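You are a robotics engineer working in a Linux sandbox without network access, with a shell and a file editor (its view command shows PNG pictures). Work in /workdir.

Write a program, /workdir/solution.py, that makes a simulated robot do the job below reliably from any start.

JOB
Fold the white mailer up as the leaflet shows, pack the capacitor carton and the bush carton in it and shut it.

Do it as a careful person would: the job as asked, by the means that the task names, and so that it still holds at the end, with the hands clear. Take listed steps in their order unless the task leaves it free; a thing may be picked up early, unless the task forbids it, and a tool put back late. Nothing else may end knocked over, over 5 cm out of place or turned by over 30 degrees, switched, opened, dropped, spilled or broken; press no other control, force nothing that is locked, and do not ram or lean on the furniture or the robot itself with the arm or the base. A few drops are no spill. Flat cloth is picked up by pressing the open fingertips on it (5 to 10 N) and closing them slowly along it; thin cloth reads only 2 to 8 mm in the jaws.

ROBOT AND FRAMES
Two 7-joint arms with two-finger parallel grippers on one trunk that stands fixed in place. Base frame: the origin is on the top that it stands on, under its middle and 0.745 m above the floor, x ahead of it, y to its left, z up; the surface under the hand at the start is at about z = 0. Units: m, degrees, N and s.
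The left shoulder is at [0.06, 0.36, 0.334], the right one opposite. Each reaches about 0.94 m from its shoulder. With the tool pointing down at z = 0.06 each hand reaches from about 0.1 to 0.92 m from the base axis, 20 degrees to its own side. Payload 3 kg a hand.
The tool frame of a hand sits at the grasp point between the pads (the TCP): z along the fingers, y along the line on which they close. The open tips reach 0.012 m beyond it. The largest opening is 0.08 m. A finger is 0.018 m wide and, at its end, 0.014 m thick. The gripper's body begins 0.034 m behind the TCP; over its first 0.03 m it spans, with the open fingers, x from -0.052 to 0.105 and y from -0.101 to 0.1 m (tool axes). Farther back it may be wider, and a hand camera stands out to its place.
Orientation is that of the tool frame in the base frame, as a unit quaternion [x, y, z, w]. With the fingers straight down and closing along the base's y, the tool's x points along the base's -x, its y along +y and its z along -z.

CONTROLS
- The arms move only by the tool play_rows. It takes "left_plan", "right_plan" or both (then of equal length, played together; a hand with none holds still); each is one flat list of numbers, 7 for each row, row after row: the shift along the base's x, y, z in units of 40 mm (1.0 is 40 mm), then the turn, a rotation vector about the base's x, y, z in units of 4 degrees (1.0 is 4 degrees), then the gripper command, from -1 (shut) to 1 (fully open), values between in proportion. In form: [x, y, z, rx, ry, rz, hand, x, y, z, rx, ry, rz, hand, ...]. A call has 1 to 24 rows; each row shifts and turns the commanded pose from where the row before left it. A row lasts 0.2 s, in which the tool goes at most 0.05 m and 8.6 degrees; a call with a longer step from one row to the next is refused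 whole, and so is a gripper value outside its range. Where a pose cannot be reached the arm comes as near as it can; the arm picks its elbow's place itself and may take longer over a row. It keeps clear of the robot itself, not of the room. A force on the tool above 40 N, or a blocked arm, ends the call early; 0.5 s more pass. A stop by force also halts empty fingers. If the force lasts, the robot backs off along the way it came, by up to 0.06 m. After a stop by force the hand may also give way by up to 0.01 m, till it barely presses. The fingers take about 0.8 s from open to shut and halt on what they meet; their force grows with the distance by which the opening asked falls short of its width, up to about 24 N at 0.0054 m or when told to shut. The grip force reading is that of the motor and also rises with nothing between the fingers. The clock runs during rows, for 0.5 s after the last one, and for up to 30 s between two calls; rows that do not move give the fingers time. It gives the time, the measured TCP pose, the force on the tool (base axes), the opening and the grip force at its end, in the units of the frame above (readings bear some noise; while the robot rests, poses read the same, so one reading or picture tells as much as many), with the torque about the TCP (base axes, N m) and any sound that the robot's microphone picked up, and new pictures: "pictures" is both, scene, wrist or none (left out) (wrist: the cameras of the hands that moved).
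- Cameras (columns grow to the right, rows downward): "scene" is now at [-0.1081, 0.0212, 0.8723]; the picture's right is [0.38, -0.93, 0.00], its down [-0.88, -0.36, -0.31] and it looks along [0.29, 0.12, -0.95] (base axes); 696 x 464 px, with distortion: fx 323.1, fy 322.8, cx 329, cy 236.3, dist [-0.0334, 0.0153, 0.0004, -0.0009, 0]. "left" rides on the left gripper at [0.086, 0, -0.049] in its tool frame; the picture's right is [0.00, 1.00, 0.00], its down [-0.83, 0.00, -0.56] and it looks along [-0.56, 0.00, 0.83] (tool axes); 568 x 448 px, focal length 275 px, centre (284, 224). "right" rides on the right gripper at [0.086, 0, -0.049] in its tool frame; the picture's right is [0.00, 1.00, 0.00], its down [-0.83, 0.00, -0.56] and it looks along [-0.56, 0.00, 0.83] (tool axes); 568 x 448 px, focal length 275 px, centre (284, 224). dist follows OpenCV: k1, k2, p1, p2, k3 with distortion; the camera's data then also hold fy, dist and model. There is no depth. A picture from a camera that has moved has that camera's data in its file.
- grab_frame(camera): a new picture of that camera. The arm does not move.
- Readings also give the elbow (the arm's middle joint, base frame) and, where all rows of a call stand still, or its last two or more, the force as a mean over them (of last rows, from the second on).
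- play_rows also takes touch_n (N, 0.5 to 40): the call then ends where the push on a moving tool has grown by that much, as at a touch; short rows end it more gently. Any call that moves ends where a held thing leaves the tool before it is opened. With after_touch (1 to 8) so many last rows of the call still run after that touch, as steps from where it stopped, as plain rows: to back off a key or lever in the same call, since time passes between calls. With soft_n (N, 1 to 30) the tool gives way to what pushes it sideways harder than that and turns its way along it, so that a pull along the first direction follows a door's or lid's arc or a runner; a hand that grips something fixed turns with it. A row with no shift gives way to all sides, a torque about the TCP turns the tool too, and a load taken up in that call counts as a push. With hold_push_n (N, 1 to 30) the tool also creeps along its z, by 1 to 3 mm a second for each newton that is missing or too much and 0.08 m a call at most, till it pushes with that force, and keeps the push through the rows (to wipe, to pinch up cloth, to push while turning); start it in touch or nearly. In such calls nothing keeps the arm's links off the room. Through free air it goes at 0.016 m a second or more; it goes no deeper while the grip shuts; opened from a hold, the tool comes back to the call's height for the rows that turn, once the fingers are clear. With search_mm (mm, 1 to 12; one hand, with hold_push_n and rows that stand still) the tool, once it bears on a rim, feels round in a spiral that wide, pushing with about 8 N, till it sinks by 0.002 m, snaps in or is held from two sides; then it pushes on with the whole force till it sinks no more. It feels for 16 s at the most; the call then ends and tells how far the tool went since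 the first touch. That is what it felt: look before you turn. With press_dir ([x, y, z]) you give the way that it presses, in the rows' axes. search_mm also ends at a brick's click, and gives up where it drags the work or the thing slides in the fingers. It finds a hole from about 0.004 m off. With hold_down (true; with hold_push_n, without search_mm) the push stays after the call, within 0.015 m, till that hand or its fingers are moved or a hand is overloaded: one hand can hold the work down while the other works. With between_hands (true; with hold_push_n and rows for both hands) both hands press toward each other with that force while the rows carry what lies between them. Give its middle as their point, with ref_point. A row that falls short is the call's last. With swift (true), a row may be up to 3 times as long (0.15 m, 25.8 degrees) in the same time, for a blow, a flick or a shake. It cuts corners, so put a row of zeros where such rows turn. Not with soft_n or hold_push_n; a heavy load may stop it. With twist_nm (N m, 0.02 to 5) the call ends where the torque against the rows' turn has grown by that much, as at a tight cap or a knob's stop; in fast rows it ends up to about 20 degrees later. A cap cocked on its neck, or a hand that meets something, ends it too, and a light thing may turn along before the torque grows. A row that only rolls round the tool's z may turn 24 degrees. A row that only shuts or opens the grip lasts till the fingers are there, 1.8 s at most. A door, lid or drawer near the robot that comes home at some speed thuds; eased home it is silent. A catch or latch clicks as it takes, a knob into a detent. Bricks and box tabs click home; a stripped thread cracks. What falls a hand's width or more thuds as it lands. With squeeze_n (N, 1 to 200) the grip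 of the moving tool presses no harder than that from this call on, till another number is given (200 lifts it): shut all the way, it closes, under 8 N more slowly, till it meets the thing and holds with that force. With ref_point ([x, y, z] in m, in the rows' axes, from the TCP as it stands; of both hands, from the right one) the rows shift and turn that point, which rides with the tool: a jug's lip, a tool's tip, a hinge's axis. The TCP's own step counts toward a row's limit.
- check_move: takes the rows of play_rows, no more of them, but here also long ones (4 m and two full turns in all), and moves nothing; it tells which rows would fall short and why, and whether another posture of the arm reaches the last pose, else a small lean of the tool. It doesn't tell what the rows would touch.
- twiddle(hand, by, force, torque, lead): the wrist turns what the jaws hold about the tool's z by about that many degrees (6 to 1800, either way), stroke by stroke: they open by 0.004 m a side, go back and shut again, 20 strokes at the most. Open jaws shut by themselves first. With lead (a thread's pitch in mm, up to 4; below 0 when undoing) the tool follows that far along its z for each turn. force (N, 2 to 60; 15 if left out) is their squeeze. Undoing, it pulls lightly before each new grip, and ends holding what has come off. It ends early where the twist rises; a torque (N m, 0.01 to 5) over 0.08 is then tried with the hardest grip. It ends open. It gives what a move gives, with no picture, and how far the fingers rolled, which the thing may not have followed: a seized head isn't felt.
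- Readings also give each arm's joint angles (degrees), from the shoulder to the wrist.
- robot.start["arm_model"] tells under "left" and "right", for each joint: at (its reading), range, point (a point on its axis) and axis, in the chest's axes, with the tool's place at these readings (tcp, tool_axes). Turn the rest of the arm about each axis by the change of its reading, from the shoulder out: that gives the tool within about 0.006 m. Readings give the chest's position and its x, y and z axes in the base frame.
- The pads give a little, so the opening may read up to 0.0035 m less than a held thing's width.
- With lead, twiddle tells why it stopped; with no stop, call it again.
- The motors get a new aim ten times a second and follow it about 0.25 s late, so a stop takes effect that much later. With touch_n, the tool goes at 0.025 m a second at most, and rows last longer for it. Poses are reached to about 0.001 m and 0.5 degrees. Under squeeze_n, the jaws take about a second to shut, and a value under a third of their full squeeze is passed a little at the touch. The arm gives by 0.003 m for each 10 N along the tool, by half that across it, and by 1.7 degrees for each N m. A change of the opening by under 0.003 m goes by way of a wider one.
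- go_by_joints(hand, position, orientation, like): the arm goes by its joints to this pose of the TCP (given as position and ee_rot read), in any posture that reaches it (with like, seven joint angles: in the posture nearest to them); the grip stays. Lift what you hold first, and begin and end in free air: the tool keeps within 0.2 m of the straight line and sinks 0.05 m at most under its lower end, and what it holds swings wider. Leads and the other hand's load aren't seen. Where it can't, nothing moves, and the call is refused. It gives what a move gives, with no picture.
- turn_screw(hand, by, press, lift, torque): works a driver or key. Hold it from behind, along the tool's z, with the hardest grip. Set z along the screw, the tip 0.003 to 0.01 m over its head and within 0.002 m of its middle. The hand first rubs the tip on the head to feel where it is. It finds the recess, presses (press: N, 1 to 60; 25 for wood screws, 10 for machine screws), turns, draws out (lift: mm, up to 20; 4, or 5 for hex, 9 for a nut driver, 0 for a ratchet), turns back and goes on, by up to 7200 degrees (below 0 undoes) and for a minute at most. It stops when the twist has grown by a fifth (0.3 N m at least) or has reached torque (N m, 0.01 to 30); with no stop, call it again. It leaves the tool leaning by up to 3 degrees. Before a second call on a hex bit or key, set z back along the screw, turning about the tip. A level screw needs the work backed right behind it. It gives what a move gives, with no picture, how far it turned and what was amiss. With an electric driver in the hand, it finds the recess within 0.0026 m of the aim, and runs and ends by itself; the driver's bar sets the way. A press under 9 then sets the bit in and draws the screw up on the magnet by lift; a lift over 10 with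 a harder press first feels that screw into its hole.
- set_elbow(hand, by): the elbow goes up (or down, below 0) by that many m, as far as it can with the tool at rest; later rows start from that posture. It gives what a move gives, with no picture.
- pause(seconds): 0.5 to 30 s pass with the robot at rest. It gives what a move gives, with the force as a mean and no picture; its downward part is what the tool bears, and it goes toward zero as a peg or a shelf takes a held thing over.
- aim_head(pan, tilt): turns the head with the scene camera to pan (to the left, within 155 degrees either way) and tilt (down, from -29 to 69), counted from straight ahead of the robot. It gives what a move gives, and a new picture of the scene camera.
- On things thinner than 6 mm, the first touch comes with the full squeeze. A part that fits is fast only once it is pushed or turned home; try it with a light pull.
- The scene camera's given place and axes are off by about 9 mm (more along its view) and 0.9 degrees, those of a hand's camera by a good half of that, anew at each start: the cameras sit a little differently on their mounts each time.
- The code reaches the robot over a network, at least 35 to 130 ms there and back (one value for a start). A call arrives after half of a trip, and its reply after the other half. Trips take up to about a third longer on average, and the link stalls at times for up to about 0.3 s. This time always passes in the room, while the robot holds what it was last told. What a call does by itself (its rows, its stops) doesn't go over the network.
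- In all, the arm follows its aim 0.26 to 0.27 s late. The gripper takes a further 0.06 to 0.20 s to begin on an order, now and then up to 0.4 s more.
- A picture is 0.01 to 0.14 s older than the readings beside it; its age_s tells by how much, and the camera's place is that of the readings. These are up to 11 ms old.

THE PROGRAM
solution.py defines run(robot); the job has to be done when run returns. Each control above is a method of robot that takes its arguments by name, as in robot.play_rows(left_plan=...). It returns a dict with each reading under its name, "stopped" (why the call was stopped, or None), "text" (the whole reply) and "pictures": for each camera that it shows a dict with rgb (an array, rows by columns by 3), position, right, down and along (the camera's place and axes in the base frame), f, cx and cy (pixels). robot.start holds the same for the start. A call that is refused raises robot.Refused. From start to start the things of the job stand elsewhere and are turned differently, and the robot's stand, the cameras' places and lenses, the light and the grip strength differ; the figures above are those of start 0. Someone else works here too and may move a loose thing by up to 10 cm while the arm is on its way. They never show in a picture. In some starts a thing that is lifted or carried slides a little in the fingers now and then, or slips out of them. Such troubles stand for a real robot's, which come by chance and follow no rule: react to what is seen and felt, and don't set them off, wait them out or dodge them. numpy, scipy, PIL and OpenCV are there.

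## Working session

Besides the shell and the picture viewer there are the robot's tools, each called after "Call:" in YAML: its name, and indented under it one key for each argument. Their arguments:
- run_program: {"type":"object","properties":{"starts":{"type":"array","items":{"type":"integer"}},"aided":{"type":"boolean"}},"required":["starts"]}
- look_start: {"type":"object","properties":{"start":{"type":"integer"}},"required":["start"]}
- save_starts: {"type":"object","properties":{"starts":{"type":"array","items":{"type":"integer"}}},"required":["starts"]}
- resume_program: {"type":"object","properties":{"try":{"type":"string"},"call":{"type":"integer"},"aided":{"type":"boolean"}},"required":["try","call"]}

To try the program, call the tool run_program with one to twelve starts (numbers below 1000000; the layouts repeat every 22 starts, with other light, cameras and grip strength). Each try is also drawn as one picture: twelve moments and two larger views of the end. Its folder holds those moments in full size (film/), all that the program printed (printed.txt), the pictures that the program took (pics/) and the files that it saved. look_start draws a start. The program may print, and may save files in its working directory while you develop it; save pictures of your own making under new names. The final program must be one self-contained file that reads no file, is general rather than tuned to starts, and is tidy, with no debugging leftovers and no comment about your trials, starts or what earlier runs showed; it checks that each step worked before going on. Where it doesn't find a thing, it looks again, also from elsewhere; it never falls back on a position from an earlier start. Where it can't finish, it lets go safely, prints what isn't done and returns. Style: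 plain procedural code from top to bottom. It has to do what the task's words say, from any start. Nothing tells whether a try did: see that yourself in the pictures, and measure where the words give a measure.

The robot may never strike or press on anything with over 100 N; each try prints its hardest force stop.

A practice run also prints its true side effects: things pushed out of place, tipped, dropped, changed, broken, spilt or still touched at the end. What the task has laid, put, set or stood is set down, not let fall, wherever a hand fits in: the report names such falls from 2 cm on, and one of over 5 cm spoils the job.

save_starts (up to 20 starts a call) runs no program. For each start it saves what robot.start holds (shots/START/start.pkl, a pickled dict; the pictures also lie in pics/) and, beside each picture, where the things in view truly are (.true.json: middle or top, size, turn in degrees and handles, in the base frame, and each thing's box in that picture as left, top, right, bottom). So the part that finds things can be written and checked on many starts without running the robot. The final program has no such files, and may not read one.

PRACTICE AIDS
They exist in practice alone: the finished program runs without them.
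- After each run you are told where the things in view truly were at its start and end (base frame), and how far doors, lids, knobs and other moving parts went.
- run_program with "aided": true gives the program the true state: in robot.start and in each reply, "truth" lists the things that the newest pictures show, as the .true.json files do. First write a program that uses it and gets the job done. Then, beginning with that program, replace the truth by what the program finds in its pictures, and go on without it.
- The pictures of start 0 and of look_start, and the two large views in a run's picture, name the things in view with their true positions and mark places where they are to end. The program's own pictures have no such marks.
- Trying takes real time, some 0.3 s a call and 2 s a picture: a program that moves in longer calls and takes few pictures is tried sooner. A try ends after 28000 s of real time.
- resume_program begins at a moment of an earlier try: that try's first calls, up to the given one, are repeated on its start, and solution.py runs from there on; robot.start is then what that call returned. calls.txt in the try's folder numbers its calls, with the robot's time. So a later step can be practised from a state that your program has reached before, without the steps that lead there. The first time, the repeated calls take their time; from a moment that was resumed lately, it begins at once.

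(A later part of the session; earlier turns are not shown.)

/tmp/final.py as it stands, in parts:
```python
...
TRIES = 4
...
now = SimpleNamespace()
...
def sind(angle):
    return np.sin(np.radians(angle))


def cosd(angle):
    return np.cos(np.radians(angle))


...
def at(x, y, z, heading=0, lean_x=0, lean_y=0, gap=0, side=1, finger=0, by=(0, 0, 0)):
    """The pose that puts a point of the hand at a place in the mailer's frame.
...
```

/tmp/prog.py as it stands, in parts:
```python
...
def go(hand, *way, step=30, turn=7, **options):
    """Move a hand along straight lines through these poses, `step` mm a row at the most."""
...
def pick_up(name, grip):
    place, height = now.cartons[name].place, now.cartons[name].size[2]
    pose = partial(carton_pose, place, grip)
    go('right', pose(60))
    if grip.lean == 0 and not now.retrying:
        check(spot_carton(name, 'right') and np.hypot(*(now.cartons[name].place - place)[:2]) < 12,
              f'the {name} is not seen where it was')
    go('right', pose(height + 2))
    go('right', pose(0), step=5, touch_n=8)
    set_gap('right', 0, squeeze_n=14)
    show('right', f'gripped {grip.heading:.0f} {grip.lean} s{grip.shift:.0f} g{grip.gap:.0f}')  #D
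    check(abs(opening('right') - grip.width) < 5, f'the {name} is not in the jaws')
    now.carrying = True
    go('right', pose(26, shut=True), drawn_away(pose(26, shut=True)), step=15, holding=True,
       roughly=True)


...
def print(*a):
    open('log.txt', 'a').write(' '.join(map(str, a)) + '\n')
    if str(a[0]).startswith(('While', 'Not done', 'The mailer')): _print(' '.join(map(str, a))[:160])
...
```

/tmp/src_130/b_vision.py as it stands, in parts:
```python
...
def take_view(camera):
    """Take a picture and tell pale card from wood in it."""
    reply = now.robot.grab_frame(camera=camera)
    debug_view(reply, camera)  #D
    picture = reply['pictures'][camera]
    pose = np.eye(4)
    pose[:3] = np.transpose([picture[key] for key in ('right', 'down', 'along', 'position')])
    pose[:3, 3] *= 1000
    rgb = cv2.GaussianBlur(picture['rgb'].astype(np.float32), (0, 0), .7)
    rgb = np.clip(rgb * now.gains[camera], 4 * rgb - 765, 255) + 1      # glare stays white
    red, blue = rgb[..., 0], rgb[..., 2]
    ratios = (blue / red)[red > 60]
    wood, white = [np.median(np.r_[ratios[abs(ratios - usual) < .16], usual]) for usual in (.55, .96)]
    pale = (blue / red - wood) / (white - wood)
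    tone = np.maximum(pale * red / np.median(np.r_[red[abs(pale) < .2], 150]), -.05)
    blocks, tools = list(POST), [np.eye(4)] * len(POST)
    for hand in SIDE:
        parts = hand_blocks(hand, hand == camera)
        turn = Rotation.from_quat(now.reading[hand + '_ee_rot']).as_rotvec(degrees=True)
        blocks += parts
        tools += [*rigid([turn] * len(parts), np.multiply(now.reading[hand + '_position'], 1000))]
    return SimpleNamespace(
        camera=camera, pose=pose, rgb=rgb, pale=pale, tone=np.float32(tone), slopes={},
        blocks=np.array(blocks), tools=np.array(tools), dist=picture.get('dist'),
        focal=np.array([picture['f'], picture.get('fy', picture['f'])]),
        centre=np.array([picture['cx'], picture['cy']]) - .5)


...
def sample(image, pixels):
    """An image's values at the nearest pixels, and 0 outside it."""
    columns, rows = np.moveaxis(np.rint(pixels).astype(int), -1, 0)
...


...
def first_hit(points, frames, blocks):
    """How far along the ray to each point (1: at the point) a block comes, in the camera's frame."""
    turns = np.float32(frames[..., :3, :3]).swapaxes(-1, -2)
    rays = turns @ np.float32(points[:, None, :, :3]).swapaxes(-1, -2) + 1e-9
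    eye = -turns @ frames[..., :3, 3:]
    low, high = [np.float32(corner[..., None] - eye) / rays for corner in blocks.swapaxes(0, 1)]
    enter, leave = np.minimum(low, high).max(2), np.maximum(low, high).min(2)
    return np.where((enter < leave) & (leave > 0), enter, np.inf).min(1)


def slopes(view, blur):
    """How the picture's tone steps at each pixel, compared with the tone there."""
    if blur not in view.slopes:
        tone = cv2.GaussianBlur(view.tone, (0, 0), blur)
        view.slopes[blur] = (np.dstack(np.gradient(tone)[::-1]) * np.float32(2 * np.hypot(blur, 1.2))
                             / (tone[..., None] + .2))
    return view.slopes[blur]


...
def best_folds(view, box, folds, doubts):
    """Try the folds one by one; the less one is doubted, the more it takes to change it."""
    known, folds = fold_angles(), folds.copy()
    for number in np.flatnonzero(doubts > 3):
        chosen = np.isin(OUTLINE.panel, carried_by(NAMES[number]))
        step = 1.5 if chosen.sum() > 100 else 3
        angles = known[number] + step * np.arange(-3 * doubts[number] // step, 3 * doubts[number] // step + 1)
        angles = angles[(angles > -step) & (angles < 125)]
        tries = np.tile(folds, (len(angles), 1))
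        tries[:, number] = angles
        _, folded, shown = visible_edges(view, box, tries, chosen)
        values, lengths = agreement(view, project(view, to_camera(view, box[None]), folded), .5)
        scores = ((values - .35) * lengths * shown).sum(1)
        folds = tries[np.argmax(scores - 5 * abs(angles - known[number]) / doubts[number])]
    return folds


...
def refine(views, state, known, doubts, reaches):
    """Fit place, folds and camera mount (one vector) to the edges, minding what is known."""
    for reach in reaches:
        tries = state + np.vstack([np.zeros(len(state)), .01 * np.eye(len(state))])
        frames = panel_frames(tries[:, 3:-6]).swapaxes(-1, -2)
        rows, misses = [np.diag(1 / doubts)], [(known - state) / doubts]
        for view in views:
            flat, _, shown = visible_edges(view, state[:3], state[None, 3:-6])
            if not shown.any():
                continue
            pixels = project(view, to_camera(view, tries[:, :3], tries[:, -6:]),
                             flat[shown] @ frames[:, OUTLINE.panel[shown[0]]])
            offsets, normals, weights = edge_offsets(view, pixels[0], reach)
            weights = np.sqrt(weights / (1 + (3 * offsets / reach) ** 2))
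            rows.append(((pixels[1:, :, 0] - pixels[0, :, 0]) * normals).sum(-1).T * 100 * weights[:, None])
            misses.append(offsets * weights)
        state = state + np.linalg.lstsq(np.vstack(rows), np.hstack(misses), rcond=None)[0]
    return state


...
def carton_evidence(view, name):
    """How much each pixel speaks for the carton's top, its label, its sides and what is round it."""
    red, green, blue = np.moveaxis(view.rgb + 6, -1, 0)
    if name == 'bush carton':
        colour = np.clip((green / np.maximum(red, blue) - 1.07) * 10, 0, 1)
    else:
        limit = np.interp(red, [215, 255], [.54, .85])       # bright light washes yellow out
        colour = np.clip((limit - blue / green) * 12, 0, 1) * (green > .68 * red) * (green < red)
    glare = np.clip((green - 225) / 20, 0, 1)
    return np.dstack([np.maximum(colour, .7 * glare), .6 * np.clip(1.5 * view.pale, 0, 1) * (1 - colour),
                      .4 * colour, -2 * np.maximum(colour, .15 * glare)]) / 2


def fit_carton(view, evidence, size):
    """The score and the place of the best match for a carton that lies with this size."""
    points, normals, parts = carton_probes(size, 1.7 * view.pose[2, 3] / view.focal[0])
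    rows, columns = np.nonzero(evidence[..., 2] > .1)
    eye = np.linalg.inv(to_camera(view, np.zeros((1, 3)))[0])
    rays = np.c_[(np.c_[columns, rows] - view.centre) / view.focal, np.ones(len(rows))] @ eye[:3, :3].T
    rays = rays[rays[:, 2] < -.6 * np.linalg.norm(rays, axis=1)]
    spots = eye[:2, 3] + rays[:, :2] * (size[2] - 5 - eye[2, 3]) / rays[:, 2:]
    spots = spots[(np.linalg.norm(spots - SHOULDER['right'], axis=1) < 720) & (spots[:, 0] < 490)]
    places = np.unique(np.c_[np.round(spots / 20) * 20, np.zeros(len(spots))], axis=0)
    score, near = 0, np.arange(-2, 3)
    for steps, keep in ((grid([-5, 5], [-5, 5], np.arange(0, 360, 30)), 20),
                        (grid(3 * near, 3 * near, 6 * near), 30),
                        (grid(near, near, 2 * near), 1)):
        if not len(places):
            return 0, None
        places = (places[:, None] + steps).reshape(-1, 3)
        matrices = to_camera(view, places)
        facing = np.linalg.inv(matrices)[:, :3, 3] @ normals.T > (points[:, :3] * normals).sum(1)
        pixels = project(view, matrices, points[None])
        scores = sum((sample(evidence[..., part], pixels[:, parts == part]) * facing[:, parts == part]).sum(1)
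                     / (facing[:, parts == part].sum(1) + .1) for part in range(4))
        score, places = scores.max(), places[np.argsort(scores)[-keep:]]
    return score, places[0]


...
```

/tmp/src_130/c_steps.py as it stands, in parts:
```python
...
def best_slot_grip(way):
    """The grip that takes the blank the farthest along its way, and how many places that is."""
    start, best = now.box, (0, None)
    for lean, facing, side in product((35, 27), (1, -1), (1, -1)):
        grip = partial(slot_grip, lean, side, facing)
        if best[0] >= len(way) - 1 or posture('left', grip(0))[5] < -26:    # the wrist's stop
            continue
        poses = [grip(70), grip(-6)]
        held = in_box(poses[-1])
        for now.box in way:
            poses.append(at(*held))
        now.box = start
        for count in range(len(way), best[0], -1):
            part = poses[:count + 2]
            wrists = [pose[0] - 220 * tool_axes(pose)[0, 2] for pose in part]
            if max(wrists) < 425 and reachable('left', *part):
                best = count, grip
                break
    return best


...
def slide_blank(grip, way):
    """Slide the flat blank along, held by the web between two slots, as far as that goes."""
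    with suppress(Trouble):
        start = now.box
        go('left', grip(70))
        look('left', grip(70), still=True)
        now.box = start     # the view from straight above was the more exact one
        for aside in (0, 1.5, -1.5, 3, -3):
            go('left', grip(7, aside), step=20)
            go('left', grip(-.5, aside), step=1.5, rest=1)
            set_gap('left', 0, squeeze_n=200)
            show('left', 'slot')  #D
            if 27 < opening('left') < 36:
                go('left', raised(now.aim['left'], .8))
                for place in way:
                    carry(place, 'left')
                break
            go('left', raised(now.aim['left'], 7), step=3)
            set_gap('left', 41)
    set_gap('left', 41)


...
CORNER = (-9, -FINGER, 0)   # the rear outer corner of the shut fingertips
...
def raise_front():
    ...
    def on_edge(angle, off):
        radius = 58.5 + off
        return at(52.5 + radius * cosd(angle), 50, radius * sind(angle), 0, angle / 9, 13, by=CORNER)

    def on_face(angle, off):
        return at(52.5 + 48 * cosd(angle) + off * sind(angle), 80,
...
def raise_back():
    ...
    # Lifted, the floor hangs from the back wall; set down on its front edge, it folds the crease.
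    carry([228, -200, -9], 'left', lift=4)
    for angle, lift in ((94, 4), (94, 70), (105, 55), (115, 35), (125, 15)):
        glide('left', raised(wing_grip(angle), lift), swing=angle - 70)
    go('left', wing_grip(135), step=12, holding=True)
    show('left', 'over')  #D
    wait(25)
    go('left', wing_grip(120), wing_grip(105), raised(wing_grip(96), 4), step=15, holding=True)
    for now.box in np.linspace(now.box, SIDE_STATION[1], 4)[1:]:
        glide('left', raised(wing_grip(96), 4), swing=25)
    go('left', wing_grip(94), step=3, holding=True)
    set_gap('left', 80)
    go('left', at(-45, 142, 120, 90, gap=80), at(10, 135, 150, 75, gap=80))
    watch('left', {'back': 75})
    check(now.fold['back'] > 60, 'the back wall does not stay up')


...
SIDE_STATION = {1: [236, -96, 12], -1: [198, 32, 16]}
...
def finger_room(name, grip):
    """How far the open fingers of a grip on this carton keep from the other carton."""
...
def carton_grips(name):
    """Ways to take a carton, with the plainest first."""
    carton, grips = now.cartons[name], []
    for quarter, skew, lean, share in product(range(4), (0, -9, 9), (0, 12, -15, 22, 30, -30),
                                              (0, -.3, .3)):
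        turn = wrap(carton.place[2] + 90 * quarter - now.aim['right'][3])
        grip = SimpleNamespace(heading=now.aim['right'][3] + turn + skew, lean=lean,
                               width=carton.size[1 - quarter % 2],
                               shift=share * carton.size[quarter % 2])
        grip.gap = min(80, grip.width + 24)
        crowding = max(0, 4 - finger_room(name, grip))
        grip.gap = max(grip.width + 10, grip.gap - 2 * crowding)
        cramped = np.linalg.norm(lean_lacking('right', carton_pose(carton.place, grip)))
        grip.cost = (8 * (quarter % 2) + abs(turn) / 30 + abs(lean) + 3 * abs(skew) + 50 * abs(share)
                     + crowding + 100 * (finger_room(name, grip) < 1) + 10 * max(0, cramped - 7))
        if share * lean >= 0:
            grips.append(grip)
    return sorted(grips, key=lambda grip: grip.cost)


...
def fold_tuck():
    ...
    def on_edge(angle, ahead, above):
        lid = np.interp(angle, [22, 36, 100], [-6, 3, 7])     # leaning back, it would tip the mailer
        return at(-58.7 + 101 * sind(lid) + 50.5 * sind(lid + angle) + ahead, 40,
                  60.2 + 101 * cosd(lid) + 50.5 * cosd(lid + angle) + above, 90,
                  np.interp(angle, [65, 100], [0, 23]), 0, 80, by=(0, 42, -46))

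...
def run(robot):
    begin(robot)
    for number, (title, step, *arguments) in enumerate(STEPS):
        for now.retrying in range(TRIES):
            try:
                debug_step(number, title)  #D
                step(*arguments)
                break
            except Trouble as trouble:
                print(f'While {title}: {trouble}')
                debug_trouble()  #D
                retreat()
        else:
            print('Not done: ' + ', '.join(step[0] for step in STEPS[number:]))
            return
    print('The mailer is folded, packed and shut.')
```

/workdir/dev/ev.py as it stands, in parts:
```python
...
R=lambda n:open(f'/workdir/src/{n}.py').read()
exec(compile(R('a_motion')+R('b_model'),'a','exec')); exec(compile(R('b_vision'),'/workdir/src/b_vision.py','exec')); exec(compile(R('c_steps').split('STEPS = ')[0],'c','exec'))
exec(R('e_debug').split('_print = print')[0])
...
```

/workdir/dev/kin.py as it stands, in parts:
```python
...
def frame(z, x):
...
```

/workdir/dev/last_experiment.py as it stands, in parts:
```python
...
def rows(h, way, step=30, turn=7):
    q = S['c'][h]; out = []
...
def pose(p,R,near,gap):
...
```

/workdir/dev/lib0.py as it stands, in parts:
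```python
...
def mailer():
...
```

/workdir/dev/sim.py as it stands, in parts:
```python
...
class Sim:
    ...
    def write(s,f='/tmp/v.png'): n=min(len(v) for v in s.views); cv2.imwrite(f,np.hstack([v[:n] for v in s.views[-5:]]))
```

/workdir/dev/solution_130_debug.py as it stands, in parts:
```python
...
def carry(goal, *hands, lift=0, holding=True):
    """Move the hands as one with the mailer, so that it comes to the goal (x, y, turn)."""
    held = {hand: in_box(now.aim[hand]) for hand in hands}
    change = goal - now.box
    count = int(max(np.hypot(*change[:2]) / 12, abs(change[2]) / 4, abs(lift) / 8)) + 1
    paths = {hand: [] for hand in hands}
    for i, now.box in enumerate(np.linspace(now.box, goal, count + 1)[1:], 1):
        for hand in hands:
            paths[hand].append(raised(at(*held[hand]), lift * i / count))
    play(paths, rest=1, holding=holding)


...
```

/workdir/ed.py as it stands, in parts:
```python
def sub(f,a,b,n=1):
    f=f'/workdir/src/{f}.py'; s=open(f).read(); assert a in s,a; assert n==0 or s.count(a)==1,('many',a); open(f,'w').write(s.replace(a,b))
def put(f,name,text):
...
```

```bash
cd /workdir && cat > /tmp/p.py <<'EOF'
from ed import *
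import glob,os
def any_sub(a,b):
    hits=[f for f in ('a_motion','b_model','b_vision','c_steps') if a in open(f'/workdir/src/{f}.py').read()]
    assert len(hits)==1,(hits,a)
    sub(hits[0],a,b)
any_sub('''    for i, now.box in enumerate(np.linspace(now.box, goal, count + 1)[1:], 1):
''','''    for i, place in enumerate(np.linspace(now.box, goal, count + 1)[1:], 1):
        now.box = place
''')
any_sub('''    wood, white = [np.median(np.r_[ratios[abs(ratios - usual) < .16], usual]) for usual in (.55, .96)]
''','''    wood, white = [np.median(np.r_[ratios[abs(ratios - usual) < .16], usual])
                   for usual in (.55, .96)]
''')
any_sub('''"""How far along the ray to each point (1: at the point) a block comes, in the camera's frame."""''',
        '''"""How far along the camera's ray to each point (1: at the point) the first block comes."""''')
any_sub('''        view.slopes[blur] = (np.dstack(np.gradient(tone)[::-1]) * np.float32(2 * np.hypot(blur, 1.2))
                             / (tone[..., None] + .2))
''','''        steps = np.dstack(np.gradient(tone)[::-1]) * np.float32(2 * np.hypot(blur, 1.2))
        view.slopes[blur] = steps / (tone[..., None] + .2)
''')
any_sub('''        step = 1.5 if chosen.sum() > 100 else 3
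        angles = known[number] + step * np.arange(-3 * doubts[number] // step, 3 * doubts[number] // step + 1)
''','''        step, span = 1.5 if chosen.sum() > 100 else 3, 3 * doubts[number]
        angles = known[number] + step * np.arange(-span // step, span // step + 1)
''')
any_sub('''            rows.append(((pixels[1:, :, 0] - pixels[0, :, 0]) * normals).sum(-1).T * 100 * weights[:, None])
''','''            shifts = ((pixels[1:, :, 0] - pixels[0, :, 0]) * normals).sum(-1).T
            rows.append(shifts * 100 * weights[:, None])
''')
any_sub('''"""How much each pixel speaks for the carton's top, its label, its sides and what is round it."""''',
        '''"""How much each pixel speaks for the carton's top, label, sides and surroundings."""''')
any_sub('''    return np.dstack([np.maximum(colour, .7 * glare), .6 * np.clip(1.5 * view.pale, 0, 1) * (1 - colour),
                      .4 * colour, -2 * np.maximum(colour, .15 * glare)]) / 2
''','''    label = np.clip(1.5 * view.pale, 0, 1) * (1 - colour)
    return np.dstack([np.maximum(colour, .7 * glare), .6 * label, .4 * colour,
                      -2 * np.maximum(colour, .15 * glare)]) / 2
''')
any_sub('''    rays = np.c_[(np.c_[columns, rows] - view.centre) / view.focal, np.ones(len(rows))] @ eye[:3, :3].T
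''','''    flat = (np.c_[columns, rows] - view.centre) / view.focal
    rays = np.c_[flat, np.ones(len(flat))] @ eye[:3, :3].T
''')
any_sub('''        scores = sum((sample(evidence[..., part], pixels[:, parts == part]) * facing[:, parts == part]).sum(1)
                     / (facing[:, parts == part].sum(1) + .1) for part in range(4))
''','''        scores = np.zeros(len(places))
        for part in range(4):
            values = sample(evidence[..., part], pixels[:, parts == part])
            shown = facing[:, parts == part]
            scores += (values * shown).sum(1) / (shown.sum(1) + .1)
''')
any_sub('''        return at(52.5 + radius * cosd(angle), 50, radius * sind(angle), 0, angle / 9, 13, by=CORNER)
''','''        return at(52.5 + radius * cosd(angle), 50, radius * sind(angle), 0, angle / 9, 13,
                  by=CORNER)
''')
any_sub('''        grip.cost = (8 * (quarter % 2) + abs(turn) / 30 + abs(lean) + 3 * abs(skew) + 50 * abs(share)
                     + crowding + 100 * (finger_room(name, grip) < 1) + 10 * max(0, cramped - 7))
''','''        grip.cost = (8 * (quarter % 2) + abs(turn) / 30 + abs(lean) + 3 * abs(skew)
                     + 50 * abs(share) + crowding + 100 * (finger_room(name, grip) < 1)
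                     + 10 * max(0, cramped - 7))
''')
any_sub('''        lid = np.interp(angle, [22, 36, 100], [-6, 3, 7])     # leaning back, it would tip the mailer
''','''        # The lid is kept leaning forward: leaning back, it would tip the mailer.
        lid = np.interp(angle, [22, 36, 100], [-6, 3, 7])
''')
any_sub('''        for now.box in way:
''','''        for place in way:
            now.box = place
''')
any_sub('''    for now.box in np.linspace(now.box, SIDE_STATION[1], 4)[1:]:
''','''    for place in np.linspace(now.box, SIDE_STATION[1], 4)[1:]:
        now.box = place
''')
any_sub('''        for now.retrying in range(TRIES):
''','''        for attempt in range(TRIES):
            now.retrying = attempt > 0
''')
any_sub("the view from straight above was the more exact one","a view from straight above is more exact than this one")
EOF
PYTHONPATH=. python3 /tmp/p.py; grep -n "retrying" src/*.py | cut -c1-160; tail -25 src/c_steps.py; tail -5 src/b_model.py; head -5 src/b_vision.py; grep -n "#D" src/[abc]*.py | cut -c1-140; ./tx.py 130_start28 0 1 | head -3; grep -n "While\|short" runs/130_start28*/log.txt | cut -c1-300
```

```text
src/b_vision.py:301:        if name in worked_on or now.retrying:
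src/b_vision.py:466:    for size in sizes if now.retrying else sizes[:1]:
src/c_steps.py:238:    if now.retrying:
src/c_steps.py:613:    if grip.lean == 0 and not now.retrying:
src/c_steps.py:874:    now.holder, now.carrying, now.retrying, now.clicks = None, False, False, 0
src/c_steps.py:913:            now.retrying = attempt > 0
src/e_debug.py:27:        pickle.dump(dict(pic=p, camera=camera, tag=tag, step=D.step, truth=dict(D.T), seen=D.seen, aim={h: measured(h) for h in SIDE}, box=now
    ('folding the left wing', fold_wing, 1),
    ('folding the tuck flap', fold_tuck),
    ('drawing the mailer near', draw_near),
    ('creasing the lid', crease_lid),
    ('shutting the lid', shut),
]


def run(robot):
    begin(robot)
    for number, (title, step, *arguments) in enumerate(STEPS):
        for attempt in range(TRIES):
            now.retrying = attempt > 0
            try:
                debug_step(number, title)  #D
                step(*arguments)
                break
            except Trouble as trouble:
                print(f'While {title}: {trouble}')
                debug_trouble()  #D
                retreat()
        else:
            print('Not done: ' + ', '.join(step[0] for step in STEPS[number:]))
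            return
    print('The mailer is folded, packed and shut.')
            [(49.5, 154), (47, 209.5), (36.5, 209.5), (36.5, 212.5), (18.5, 212.5), (18.5, 209.5)]))
    return panels


PANELS = make_panels()
def make_outline():
    """Points along the panels' edges, each with one farther along and one inside the panel."""
    slots = [[(x - 10.7, y - 2), (x + 10.7, y - 2), (x + 10.7, y + 2), (x - 10.7, y + 2)]
             for x in (-27.5, 27.5) for y in (-81, 81)]
    loops = [(i, panel.corners, 1) for i, panel in enumerate(PANELS.values())]
src/a_motion.py:241:    debug_reply(reply)  #D
src/a_motion.py:304:    open('texts.txt', 'a').write(f'CHECK {np.round(way[-1])} {text}\n====\n')  #D
src/a_motion.py:331:        print('   hop refused', hand, np.round(via), np.round(like), str(__import__('sys').exc_info()[1])[:110])  #D
src/b_vision.py:83:    debug_view(reply, camera)  #D
src/b_vision.py:321:    debug_fit(view, best, outcome)  #D
src/b_vision.py:359:    debug_fit(view, best, ())  #D
src/b_vision.py:394:    print('   mount', camera, state[-6:], [round(match(view, state)[1], 2) for view in views])  #D
src/b_vision.py:469:        debug_carton(name, views[0], size, score, place)  #D
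src/c_steps.py:44:    show(hand, 'held')  #D
src/c_steps.py:152:            show('left', 'slot')  #D
src/c_steps.py:174:        print('   slot', grip and grip.args, count, len(way), now.box)  #D
src/c_steps.py:193:    show('right', 'press')  #D
src/c_steps.py:219:    show(hand, 'push')  #D
src/c_steps.py:221:    show(hand, 'lifted')  #D
src/c_steps.py:251:    show('left', 'over')  #D
src/c_steps.py:272:    show('left', 'push')  #D
src/c_steps.py:275:    show('left', 'tipped')  #D
src/c_steps.py:314:    show('left', 'beside')  #D
src/c_steps.py:317:    show('left', 'hooked')  #D
src/c_steps.py:321:    show('left', 'wing')  #D
src/c_steps.py:334:    show('left', 'over')  #D
src/c_steps.py:366:    show(hand, 'front ear')  #D
src/c_steps.py:374:    show(hand, 'back ear 1')  #D
src/c_steps.py:382:    show(hand, 'back ear 2')  #D
src/c_steps.py:419:    show(hand, 'curl')  #D
src/c_steps.py:423:    show(hand, 'pulled')  #D
src/c_steps.py:444:        show(hand, f'press {z:.1f} {opening(hand):.1f}')  #D
src/c_steps.py:457:    show(hand, 'astride')  #D
src/c_steps.py:461:    show(hand, 'pinched')  #D
src/c_steps.py:490:    show(hand, 'over')  #D
src/c_steps.py:492:    show(hand, 'rolled')  #D
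src/c_steps.py:499:        show(hand, 'propped')  #D
src/c_steps.py:619:    show('right', f'gripped {grip.heading:.0f} {grip.lean} s{grip.shift:.0f} g{grip.gap:.0f}')  #D
src/c_steps.py:704:    show('right', 'in')  #D
src/c_steps.py:728:    show(hand, 'wing 90')  #D
src/c_steps.py:735:    show(hand, 'wing 170')  #D
src/c_steps.py:765:        show('left', 'bent')  #D
src/c_steps.py:776:    show('left', 'pushed')  #D
src/c_steps.py:803:    show('right', 'drawn')  #D
src/c_steps.py:818:        show('right', 'lid 30')  #D
src/c_steps.py:820:        show('right', 'creased')  #D
src/c_steps.py:842:    show('right', 'on')  #D
src/c_steps.py:846:    show('right', 'foot')  #D
src/c_steps.py:848:    show('right', 'bent')  #D
src/c_steps.py:850:    show('right', 'tucked')  #D
src/c_steps.py:852:    show('right', 'pressed')  #D
src/c_steps.py:915:                debug_step(number, title)  #D
src/c_steps.py:920:                debug_trouble()  #D
8:   !! ["right hand out of reach, approached as far as the arm can: row 3 (row 3: the arm would meet the robot's body; short by 0.004 m and 0.0 degrees)"]
9:While clearing the table: out of reach
15:   !! ["right hand out of reach, approached as far as the arm can: row 2 (row 2: the arm would meet the robot's body; short by 0.006 m and 0.0 degrees)"]
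```

```bash
cd /workdir && sed -n 1,40p runs/130_start28*/log.txt | cut -c1-200
```

```text
0 finding the things t 1.1 box [0. 0. 0.]
 v1s m0.64/130 e[-1.9 1.3 0.7] p119
 v4 capa 0.89 h18 [128. 208.  12.] e [-2. -2.  2.]
 v7 bush 0.88 h17 [ 24. 175. 154.] e [0. 1. 0.]
1 clearing the table t 15.3 box [ 193.1 -127.7   55.7]
 v8 capa 0.83 h18 [126. 216.  12.] e [-4.  6.  2.]
 v9 capa 0.78 h18 [130. 216.  12.] e [0. 6. 2.]
   !! ["right hand out of reach, approached as far as the arm can: row 3 (row 3: the arm would meet the robot's body; short by 0.004 m and 0.0 degrees)"]
While clearing the table: out of reach
  TROUBLE l 454,22,330 F -0,1,-1 w80  @195,-129,55 t0 J 16,-30,-1,146,-0,63,-75 
  TROUBLE r 247,249,18 F -0,0,-0 w80  @195,-129,55 t0 J 84,35,-0,119,0,26,-19 
1 clearing the table t 41.0 box [ 193.1 -127.7   55.7]
 v10 capa 0.84 h18 [126. 215.  12.] e [-4.  5.  2.]
  gripped -78 0 s0 g80 r 245,249,8 F 0,0,0 w61  @195,-129,55 t0 J 84,36,-0,119,1,25,-19 
   !! ["right hand out of reach, approached as far as the arm can: row 2 (row 2: the arm would meet the robot's body; short by 0.006 m and 0.0 degrees)"]
 v11 capa 0.85 h18 [ 285. -611.  312.] e [4. 3. 0.]
 v12 bush 0.93 h17 [ 14. 180. 156.] e [-10.   6.   2.]
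  gripped -114 0 s11 g79 r 142,318,8 F 0,0,0 w55  @195,-129,55 t0 J 41,49,50,123,-65,40,71 
 v13 bush 0.88 h17 [ 206. -681.  112.] e [ 6. -1.  1.]
2 measuring the left camera t 126.3 box [ 193.1 -127.7   55.7]
 v17l m0.85/557 e[-4. -0.1 0.5] p2
   mount left [ 0.9 -6.8  6.6 -0.1 -0.3 -0. ] [np.float64(0.82), np.float64(0.88), np.float64(0.83)]
3 placing the blank t 136.3 box [ 195.6 -128.9   55.3]
 v18l m0.83/694 e[0.5 0. 0.3] p1
   slot (35, 1, 1) 6 6 [ 195.5 -129.    55.3]
 v19l m0.87/405 e[-1.4 0.4 0.2] p0
  slot l -0,89,6 F 0,-0,3 w31  @195,-129,55 t0 J 73,33,1,124,26,54,18 
 v20l m0.90/636 e[-0.2 0.8 0.1] p1
4 measuring the right camera t 166.8 box [ 184.8 -110.2    0.1]
 v24r m0.90/541 e[-1.3 1.5 0.5] p1
   mount right [-0.3 -5.5  9.7  0.2  0.1  0.3] [np.float64(0.9), np.float64(0.89), np.float64(0.89)]
   mount scene [ 0.1 -0.2  4.8  0.1  0.   0.2] [np.float64(0.75)]
5 raising the front wall t 185.7 box [ 186.3 -110.3    0.2]
 v26l m0.91/636 e[0. 0.6 0.1] p1
 v27l m0.89/552 e[0.1 2. 0.1] p1
  press r -37,21,3 F -3,-7,27 w80  @185,-111,0 t0 J 56,17,22,169,35,-5,42 
 v28l m0.88/544 e[0.1 0.8 0. ] p2
  push l 119,36,5 F 10,0,-0 w0  @185,-110,0 t0 J 40,31,14,141,-22,-2,-107 
  lifted l 84,37,55 F 7,3,8 w0 F=65 @184,-110,0 t0 J 16,26,40,145,-16,9,-113 
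  over l 35,70,34 F 3,-1,2 w0 F=125 @185,-110,0 t0 J 32,28,23,134,36,46,-137 
```

```bash
cd /workdir && cat > /tmp/p.py <<'EOF'
from ed import *
sub('c_steps',"""    go('right', pose(height + 2))
    go('right', pose(0), step=5, touch_n=8)
""","""    go('right', pose(height + 2), roughly=True)
    go('right', pose(0), step=5, touch_n=8, roughly=True)
""")
sub('c_steps',"""            except Trouble as trouble:
                print(f'While {title}""","""            except (Trouble, robot.Refused) as trouble:
                print(f'While {title}""")
sub('c_steps',"""        except Trouble as trouble:
            print(f'While drawing""","""        except (Trouble, now.robot.Refused) as trouble:
            print(f'While drawing""")
s=open('/workdir/src/b_vision.py').read()
open('/workdir/src/b_vision.py','w').write('\n\n'+s)
EOF
PYTHONPATH=. python3 /tmp/p.py; ./mk.py final && awk 'length>100{print FILENAME": "FNR": "length}' solution.py; grep -n "debug\|show(\|open(\|pickle\|truth" solution.py; python3 -c "
import ast,sys,builtins
s=open('solution.py').read(); t=ast.parse(s)
names=[n.id for n in ast.walk(t) if isinstance(n,ast.Name) and isinstance(n.ctx,ast.Load)]
defs=[n.name for n in ast.walk(t) if isinstance(n,(ast.FunctionDef,ast.ClassDef))]+[n.id for n in ast.walk(t) if isinstance(n,ast.Name) and isinstance(n.ctx,ast.Store)]
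args=[n.arg for n in ast.walk(t) if isinstance(n,ast.arg)]
print('unused',sorted(set(d for d in defs+args if d not in names)))
print('undefined',sorted(set(n for n in names if n not in defs+args and not hasattr(builtins,n))))
for f in ast.walk(t):
    if isinstance(f,ast.FunctionDef):
        L={n.id for n in ast.walk(f) if isinstance(n,ast.Name) and isinstance(n.ctx,ast.Load)}
        S={n.id for n in ast.walk(f) if isinstance(n,ast.Name) and isinstance(n.ctx,ast.Store)}|{n.arg for n in ast.walk(f) if isinstance(n,ast.arg)}
        if S-L-{'_'}: print(f.name,S-L-{'_'})
import solution
"; ./mk.py truth out=/tmp/prog.py; timeout 500 python3 /tmp/k.py 2 22 | tail -5 | cut -c1-200; head -30 /tmp/e9.py; head -30 /tmp/e10.py
```

```text
unused ['_', 'run']
undefined ['Rotation', 'SimpleNamespace', 'cv2', 'np', 'partial', 'product', 'refusal', 'suppress', 'trouble']
18 folding the tuck flap
19 drawing the mailer near
20 creasing the lid
   crease_lid 817 go('right', rear(-64, 176, 15), on_lid | Rpost=1 [54, -47, 0, 158, 0, 69]
21 shutting the lid
exec(open('/workdir/dev/ev.py').read())
def one(f):
    p=peek(f)
    if isinstance(p['tag'],str) or p['step'][:4] in ('meas','find','clea'): return
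    v,w=setup(f); now.mounts=v['mounts']; ex=v['tag'] or {}; now.retrying=p.get('retrying',0)
    now.latched=p.get('latched') or {(k,sd) for sd in (1,-1) for k in ('outer','top','inner','front ear','back ear') if now.fold['top',sd]>75 and ('outer',sd) not in ex}
    if os.environ.get('X'): g={**globals(),**locals()}; exec(os.environ['X'],g); ex=g['ex']
    t0=time.time(); locate(v['camera'],[{k:now.fold[k] for k in ex}]); s=L[-1][1].state; t=time.time()-t0; e=s[:3]-v['tb']; fe=s[3:20]-v['tf']; m=match(w,s)[::-1]
    txt=f"{f[14:-4].replace('_start','.').replace('/v0','.')} {v['camera'][0]} {v['step'][:4]}{v['step'][-9:]} e{e} m{m[0]:.2f} "+' '.join(f'{short(k)}={a:.0f}/{b:.0f}' for k,a,b in zip(NAMES,s[3:20],v['tf']) if abs(a-b)>5)
    bad=np.abs(e[:2]).max()>2.5 or abs(e[2])>1.3 or np.abs(fe).max()>6 or m[0]<.6 or 'X' in os.environ
    return txt.replace('  ',' '),bad,e,t,m,draw(w,s,txt[:12]) if bad else None
from multiprocessing import Pool
fs=[f for r in sys.argv[1:] for f in (glob.glob('/workdir/runs/%s_start%s/v0%s.pkl'%tuple(r.split('.'))) if '.' in r else files(r))]
r=[x for x in Pool(2).map(one,fs) if x]
for x in r:
    if x[1]: print(x[0])
print(len(r),'sd',np.std([x[2] for x in r],0),'med',np.median(np.abs([x[2] for x in r]),0),'t',np.mean([x[3] for x in r]),'m',np.percentile([x[4][0]*100 for x in r],[0,5,25,50]))
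o=[x[5] for x in r if x[1]]
if o: sheet(o[:12],'/tmp/sheet.png',4 if len(o)>3 else 3,400)
exec(open('/workdir/dev/ev.py').read())
def one(f):
    p=peek(f); t=p['tag']
    if not isinstance(t,dict): return
    if t.get('lid')==90: H=[{'lid':90,'tuck':88},{'lid':52,'tuck':55}]; keys=['lid','tuck']
    else:
        sd=[s for s in (1,-1) if t.get(('outer',s))==90]
        if not sd: return
        sd=sd[0]; keys=[('outer',sd),('top',sd),('inner',sd)]
        H=[{**finished_side(sd),'back':83},{**finished_side(sd),('outer',sd):47,('top',sd):10,('inner',sd):80,'back':78}]
    v,w=setup(f); now.mounts=v['mounts']; now.retrying=0
    now.latched=p.get('latched') or set()
    o=f[14:-4].replace('_start','.').replace('/v0','.')+' true '+'/'.join(f"{v['tf'][NAMES.index(k)]:.0f}" for k in keys)
    for h in H:
        b=best_fit(w,h); o+=f" | {b.evidence:.0f} m{b.share:.2f} e{np.abs(b.state[:3]-v['tb']).max():.0f} "+'/'.join(f"{b.state[3+NAMES.index(k)]:.0f}" for k in keys)
    return o
from multiprocessing import Pool
print('\n'.join(x for x in Pool(2).map(one,[f for r in sys.argv[1:] for f in files(r)]) if x))
```

```bash
cd /workdir && cp solution.py dev/solution_131_final.py && rm -rf /tmp/src_131 && cp -r src /tmp/src_131 && ls runs | sed 's/.*start//' | sort -n | uniq | tr '\n' ' '; df -h /workdir | tail -1
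```

```text
0 1 2 3 4 5 6 7 9 10 11 12 13 14 15 17 18 19 20 22 25 26 27 28 29 30 33 34 36 38 40 41 42 43 44 45 49 60 /dev/vda        252G  4.8G   77G   6% /
```

Call:
run_program:
  starts: [65,66,67,68,69,70,71,72,75,76,83,85]
  aided: false

```text
start 65: the program ran to its end; ended at 1181 s after 728 calls; force stops 0; side effects: none; picture: runs/131_start65/film.png
truly, at the start (base frame, m): white mailer middle [0.212, -0.083, 0.002], turned 146.0 degrees; capacitor carton middle [0.123, 0.206, 0.009], turned -121.0 degrees; white mailer inside top [0.21, -0.086, 0.003], turned 146.0 degrees; bush carton middle [0.025, 0.169, 0.009], turned 49.0 degrees; mailer leaflet middle [0.537, -0.132, 0.133], turned -100.0 degrees; green shorts middle [0.601, 0.264, 0.031], its own corners (two of the hem, then the upper outer ends) [[0.638, 0.233, 0.001], [0.675, 0.33, 0.002], [0.484, 0.33, 0.002], [0.559, 0.211, 0.002]], the middle of its top edge [0.5, 0.178, 0.001], 22% lying open; yellow t-shirt middle [0.311, 0.308, 0.032], its own corners (two of the hem, then the upper outer ends) [[0.29, 0.365, 0.001], [0.337, 0.315, 0.001], [0.301, 0.202, 0.004], [0.275, 0.28, 0.001]], the middle of its top edge [0.278, 0.293, 0.059], 18% lying open; white mailer left inner wall middle [0.365, -0.185, 0.002], turned to 0.0 degrees (shut 90.0, open 0.0); white mailer left front ear middle [0.347, -0.076, 0.002], turned to -0.0 degrees (shut 90.0, open 0.0); white mailer left wall top middle [0.338, -0.167, 0.002], turned to 0.0 degrees (shut 90.0, open 0.0); white mailer left outer wall middle [0.31, -0.149, 0.002], turned to -0.0 degrees (shut 90.0, open 0.0); switch base leaflet middle [0.579, 0.662, 0.468], turned -90.0 degrees
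truly, at the end (base frame, m): white mailer middle [0.115, 0.01, 0.002], turned 100.0 degrees; capacitor carton middle [0.126, -0.017, 0.012], turned 10.0 degrees; white mailer inside top [0.111, 0.009, 0.003], turned 100.0 degrees; bush carton middle [0.118, 0.039, 0.012], turned -171.0 degrees; white mailer left wall top middle [0.129, -0.075, 0.061], turned to 86.3 degrees (shut 90.0, open 0.0); white mailer left front ear middle [0.162, -0.069, 0.032], turned to 89.4 degrees (shut 90.0, open 0.0); white mailer left lid wing middle [0.127, -0.063, 0.039], turned to 99.0 degrees (shut 90.0, open 0.0); white mailer left inner wall middle [0.129, -0.071, 0.032], turned to 93.0 degrees (shut 90.0, open 0.0); white mailer left outer wall middle [0.13, -0.078, 0.031], turned to 89.5 degrees (shut 90.0, open 0.0); white mailer tuck flap middle [0.165, 0.018, 0.033], turned to 89.6 degrees (shut 90.0, open 0.0); white mailer lid middle [0.115, 0.01, 0.06], turned to 89.5 degrees (shut 90.0, open 0.0); white mailer front wall middle [0.17, 0.019, 0.031], turned to 83.4 degrees (shut 90.0, open 0.0); white mailer back wall middle [0.064, 0.001, 0.031], turned to 91.3 degrees (shut 90.0, open 0.0); white mailer right wall top middle [0.101, 0.094, 0.061], turned to 77.8 degrees (shut 90.0, open 0.0); white mailer right lid wing middle [0.103, 0.082, 0.039], turned to 99.3 degrees (shut 90.0, open 0.0); white mailer right front ear middle [0.134, 0.099, 0.032], turned to 89.4 degrees (shut 90.0, open 0.0)
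truly, parts that move: white mailer left inner wall turns from 90 (shut) to 0 (open) degrees: 0 at the start, 0 to 128.6 on the way, 93 at the end; white mailer left front ear turns from 90 (shut) to 0 (open) degrees: -0 at the start, -0 to 157.3 on the way, 89.4 at the end; white mailer left wall top turns from 90 (shut) to 0 (open) degrees: 0 at the start, -2.3 to 89.1 on the way, 86.3 at the end; white mailer left outer wall turns from 90 (shut) to 0 (open) degrees: -0 at the start, -0.1 to 90.4 on the way, 89.5 at the end; white mailer left back ear turns from 90 (shut) to 0 (open) degrees: 0 at the start, 0 to 154.9 on the way, 89.5 at the end; white mailer left lid wing turns from 90 (shut) to 0 (open) degrees: 0 at the start, -6.8 to 172 on the way, 99 at the end; white mailer front wall turns from 90 (shut) to 0 (open) degrees: 0 at the start, 0 to 126.3 on the way, 83.4 at the end; white mailer right front ear turns from 90 (shut) to 0 (open) degrees: -0 at the start, -0 to 155.4 on the way, 89.4 at the end
While clearing the table: the bush carton is not seen where it was
The mailer is folded, packed and shut.

start 66: the program ran to its end; ended at 1194 s after 854 calls; force stops 0; side effects: none; picture: runs/131_start66/film.png
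truly, at the start (base frame, m): white mailer middle [0.19, -0.055, 0.002], turned 111.0 degrees; capacitor carton middle [0.035, 0.228, 0.009], turned -47.0 degrees; white mailer inside top [0.187, -0.056, 0.003], turned 111.0 degrees; bush carton middle [0.17, 0.215, 0.009], turned -129.0 degrees; mailer leaflet middle [0.495, -0.199, 0.133], turned -80.0 degrees; switch base leaflet middle [0.578, 0.662, 0.468], turned -90.0 degrees; yellow t-shirt middle [0.311, 0.308, 0.032], its own corners (two of the hem, then the upper outer ends) [[0.29, 0.365, 0.001], [0.337, 0.315, 0.001], [0.301, 0.202, 0.004], [0.275, 0.28, 0.001]], the middle of its top edge [0.278, 0.293, 0.059], 18% lying open; green shorts middle [0.601, 0.265, 0.031], its own corners (two of the hem, then the upper outer ends) [[0.638, 0.234, 0.001], [0.675, 0.331, 0.002], [0.484, 0.33, 0.002], [0.559, 0.211, 0.002]], the middle of its top edge [0.5, 0.178, 0.001], 22% lying open
truly, at the end (base frame, m): white mailer middle [0.116, 0.007, 0.002], turned 101.0 degrees; capacitor carton middle [0.13, -0.023, 0.012], turned 11.0 degrees; white mailer inside top [0.112, 0.006, 0.003], turned 101.0 degrees; bush carton middle [0.119, 0.038, 0.012], turned 11.0 degrees; white mailer left wall top middle [0.133, -0.077, 0.061], turned to 77.9 degrees (shut 90.0, open 0.0); white mailer left front ear middle [0.165, -0.07, 0.032], turned to 89.4 degrees (shut 90.0, open 0.0); white mailer left lid wing middle [0.13, -0.066, 0.038], turned to 99.0 degrees (shut 90.0, open 0.0); white mailer left inner wall middle [0.132, -0.073, 0.033], turned to 101.2 degrees (shut 90.0, open 0.0); white mailer left outer wall middle [0.133, -0.08, 0.031], turned to 89.6 degrees (shut 90.0, open 0.0); white mailer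 lid middle [0.116, 0.007, 0.059], turned to 90.5 degrees (shut 90.0, open 0.0); white mailer front wall middle [0.171, 0.018, 0.031], turned to 83.4 degrees (shut 90.0, open 0.0); white mailer tuck flap middle [0.165, 0.016, 0.031], turned to 88.8 degrees (shut 90.0, open 0.0); white mailer back wall middle [0.065, -0.003, 0.031], turned to 91.3 degrees (shut 90.0, open 0.0); white mailer right wall top middle [0.1, 0.09, 0.061], turned to 77.5 degrees (shut 90.0, open 0.0); white mailer right lid wing middle [0.101, 0.079, 0.038], turned to 99.0 degrees (shut 90.0, open 0.0); white mailer right front ear middle [0.132, 0.097, 0.032], turned to 89.4 degrees (shut 90.0, open 0.0)
truly, parts that move: white mailer left front ear turns from 90 (shut) to 0 (open) degrees: -0 at the start, -0 to 157.2 on the way, 89.4 at the end; white mailer left inner wall turns from 90 (shut) to 0 (open) degrees: 0 at the start, 0 to 128.8 on the way, 101.2 at the end; white mailer left wall top turns from 90 (shut) to 0 (open) degrees: 0 at the start, -1.2 to 81.9 on the way, 77.9 at the end; white mailer right front ear turns from 90 (shut) to 0 (open) degrees: -0 at the start, -0 to 155.4 on the way, 89.4 at the end; white mailer right inner wall turns from 90 (shut) to 0 (open) degrees: 0 at the start, 0 to 127.9 on the way, 101.1 at the end; white mailer right wall top turns from 90 (shut) to 0 (open) degrees: 0 at the start, -1.7 to 80.7 on the way, 77.5 at the end; white mailer right outer wall turns from 90 (shut) to 0 (open) degrees: -0 at the start, -0 to 90.5 on the way, 89.6 at the end; white mailer front wall turns from 90 (shut) to 0 (open) degrees: 0 at the start, 0 to 126.7 on the way, 83.4 at the end
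While packing the capacitor carton: the capacitor carton is not seen where it was
While packing the bush carton: stopped (right hand): the held thing left the tool; the commanded pose is now the measured one
The mailer is folded, packed and shut.

start 67: the program ran to its end; ended at 1078 s after 651 calls; force stops 0; side effects: none; picture: runs/131_start67/film.png
truly, at the start (base frame, m): white mailer middle [0.283, -0.33, 0.002], turned 123.0 degrees; capacitor carton middle [0.134, -0.583, 0.009], turned -54.0 degrees; white mailer inside top [0.28, -0.332, 0.003], turned 123.0 degrees; bush carton middle [0.171, -0.707, 0.009], turned 13.0 degrees; yellow t-shirt middle [0.039, -0.758, 0.032], its own corners (two of the hem, then the upper outer ends) [[0.06, -0.815, 0.001], [0.013, -0.765, 0.001], [0.049, -0.652, 0.004], [0.074, -0.73, 0.001]], the middle of its top edge [0.072, -0.743, 0.059], 18% lying open; white mailer right front ear middle [0.293, -0.195, 0.002], turned to -0.0 degrees (shut 90.0, open 0.0); white mailer front wall middle [0.352, -0.286, 0.002], turned to 0.0 degrees (shut 90.0, open 0.0); green shorts middle [-0.251, -0.714, 0.031], its own corners (two of the hem, then the upper outer ends) [[-0.288, -0.683, 0.001], [-0.325, -0.78, 0.002], [-0.134, -0.78, 0.002], [-0.21, -0.661, 0.002]], the middle of its top edge [-0.15, -0.628, 0.001], 22% lying open; white mailer left lid wing middle [0.199, -0.5, 0.002], turned to 0.0 degrees (shut 90.0, open 0.0); white mailer tuck flap middle [0.082, -0.459, 0.002], turned to -0.0 degrees (shut 90.0, open 0.0); white mailer left front ear middle [0.409, -0.377, 0.002], turned to -0.0 degrees (shut 90.0, open 0.0); patterned pencil case middle [0.796, 0.167, -0.017], turned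 -90.0 degrees
truly, at the end (base frame, m): white mailer middle [0.115, 0.006, 0.002], turned 101.0 degrees; capacitor carton middle [0.131, -0.024, 0.012], turned 11.0 degrees; white mailer inside top [0.111, 0.006, 0.003], turned 101.0 degrees; bush carton middle [0.122, 0.036, 0.012], turned -169.0 degrees; white mailer left wall top middle [0.131, -0.077, 0.061], turned to 79.6 degrees (shut 90.0, open 0.0); white mailer left front ear middle [0.164, -0.071, 0.032], turned to 89.4 degrees (shut 90.0, open 0.0); white mailer left lid wing middle [0.129, -0.066, 0.038], turned to 99.0 degrees (shut 90.0, open 0.0); white mailer left inner wall middle [0.131, -0.074, 0.033], turned to 99.6 degrees (shut 90.0, open 0.0); white mailer left outer wall middle [0.132, -0.081, 0.031], turned to 89.6 degrees (shut 90.0, open 0.0); white mailer lid middle [0.115, 0.006, 0.059], turned to 90.0 degrees (shut 90.0, open 0.0); white mailer tuck flap middle [0.165, 0.016, 0.032], turned to 89.2 degrees (shut 90.0, open 0.0); white mailer front wall middle [0.17, 0.017, 0.031], turned to 83.4 degrees (shut 90.0, open 0.0); white mailer back wall middle [0.065, -0.003, 0.031], turned to 91.3 degrees (shut 90.0, open 0.0); white mailer right wall top middle [0.099, 0.09, 0.061], turned to 78.2 degrees (shut 90.0, open 0.0); white mailer right lid wing middle [0.101, 0.078, 0.038], turned to 99.2 degrees (shut 90.0, open 0.0); white mailer right front ear middle [0.132, 0.096, 0.032], turned to 89.4 degrees (shut 90.0, open 0.0)
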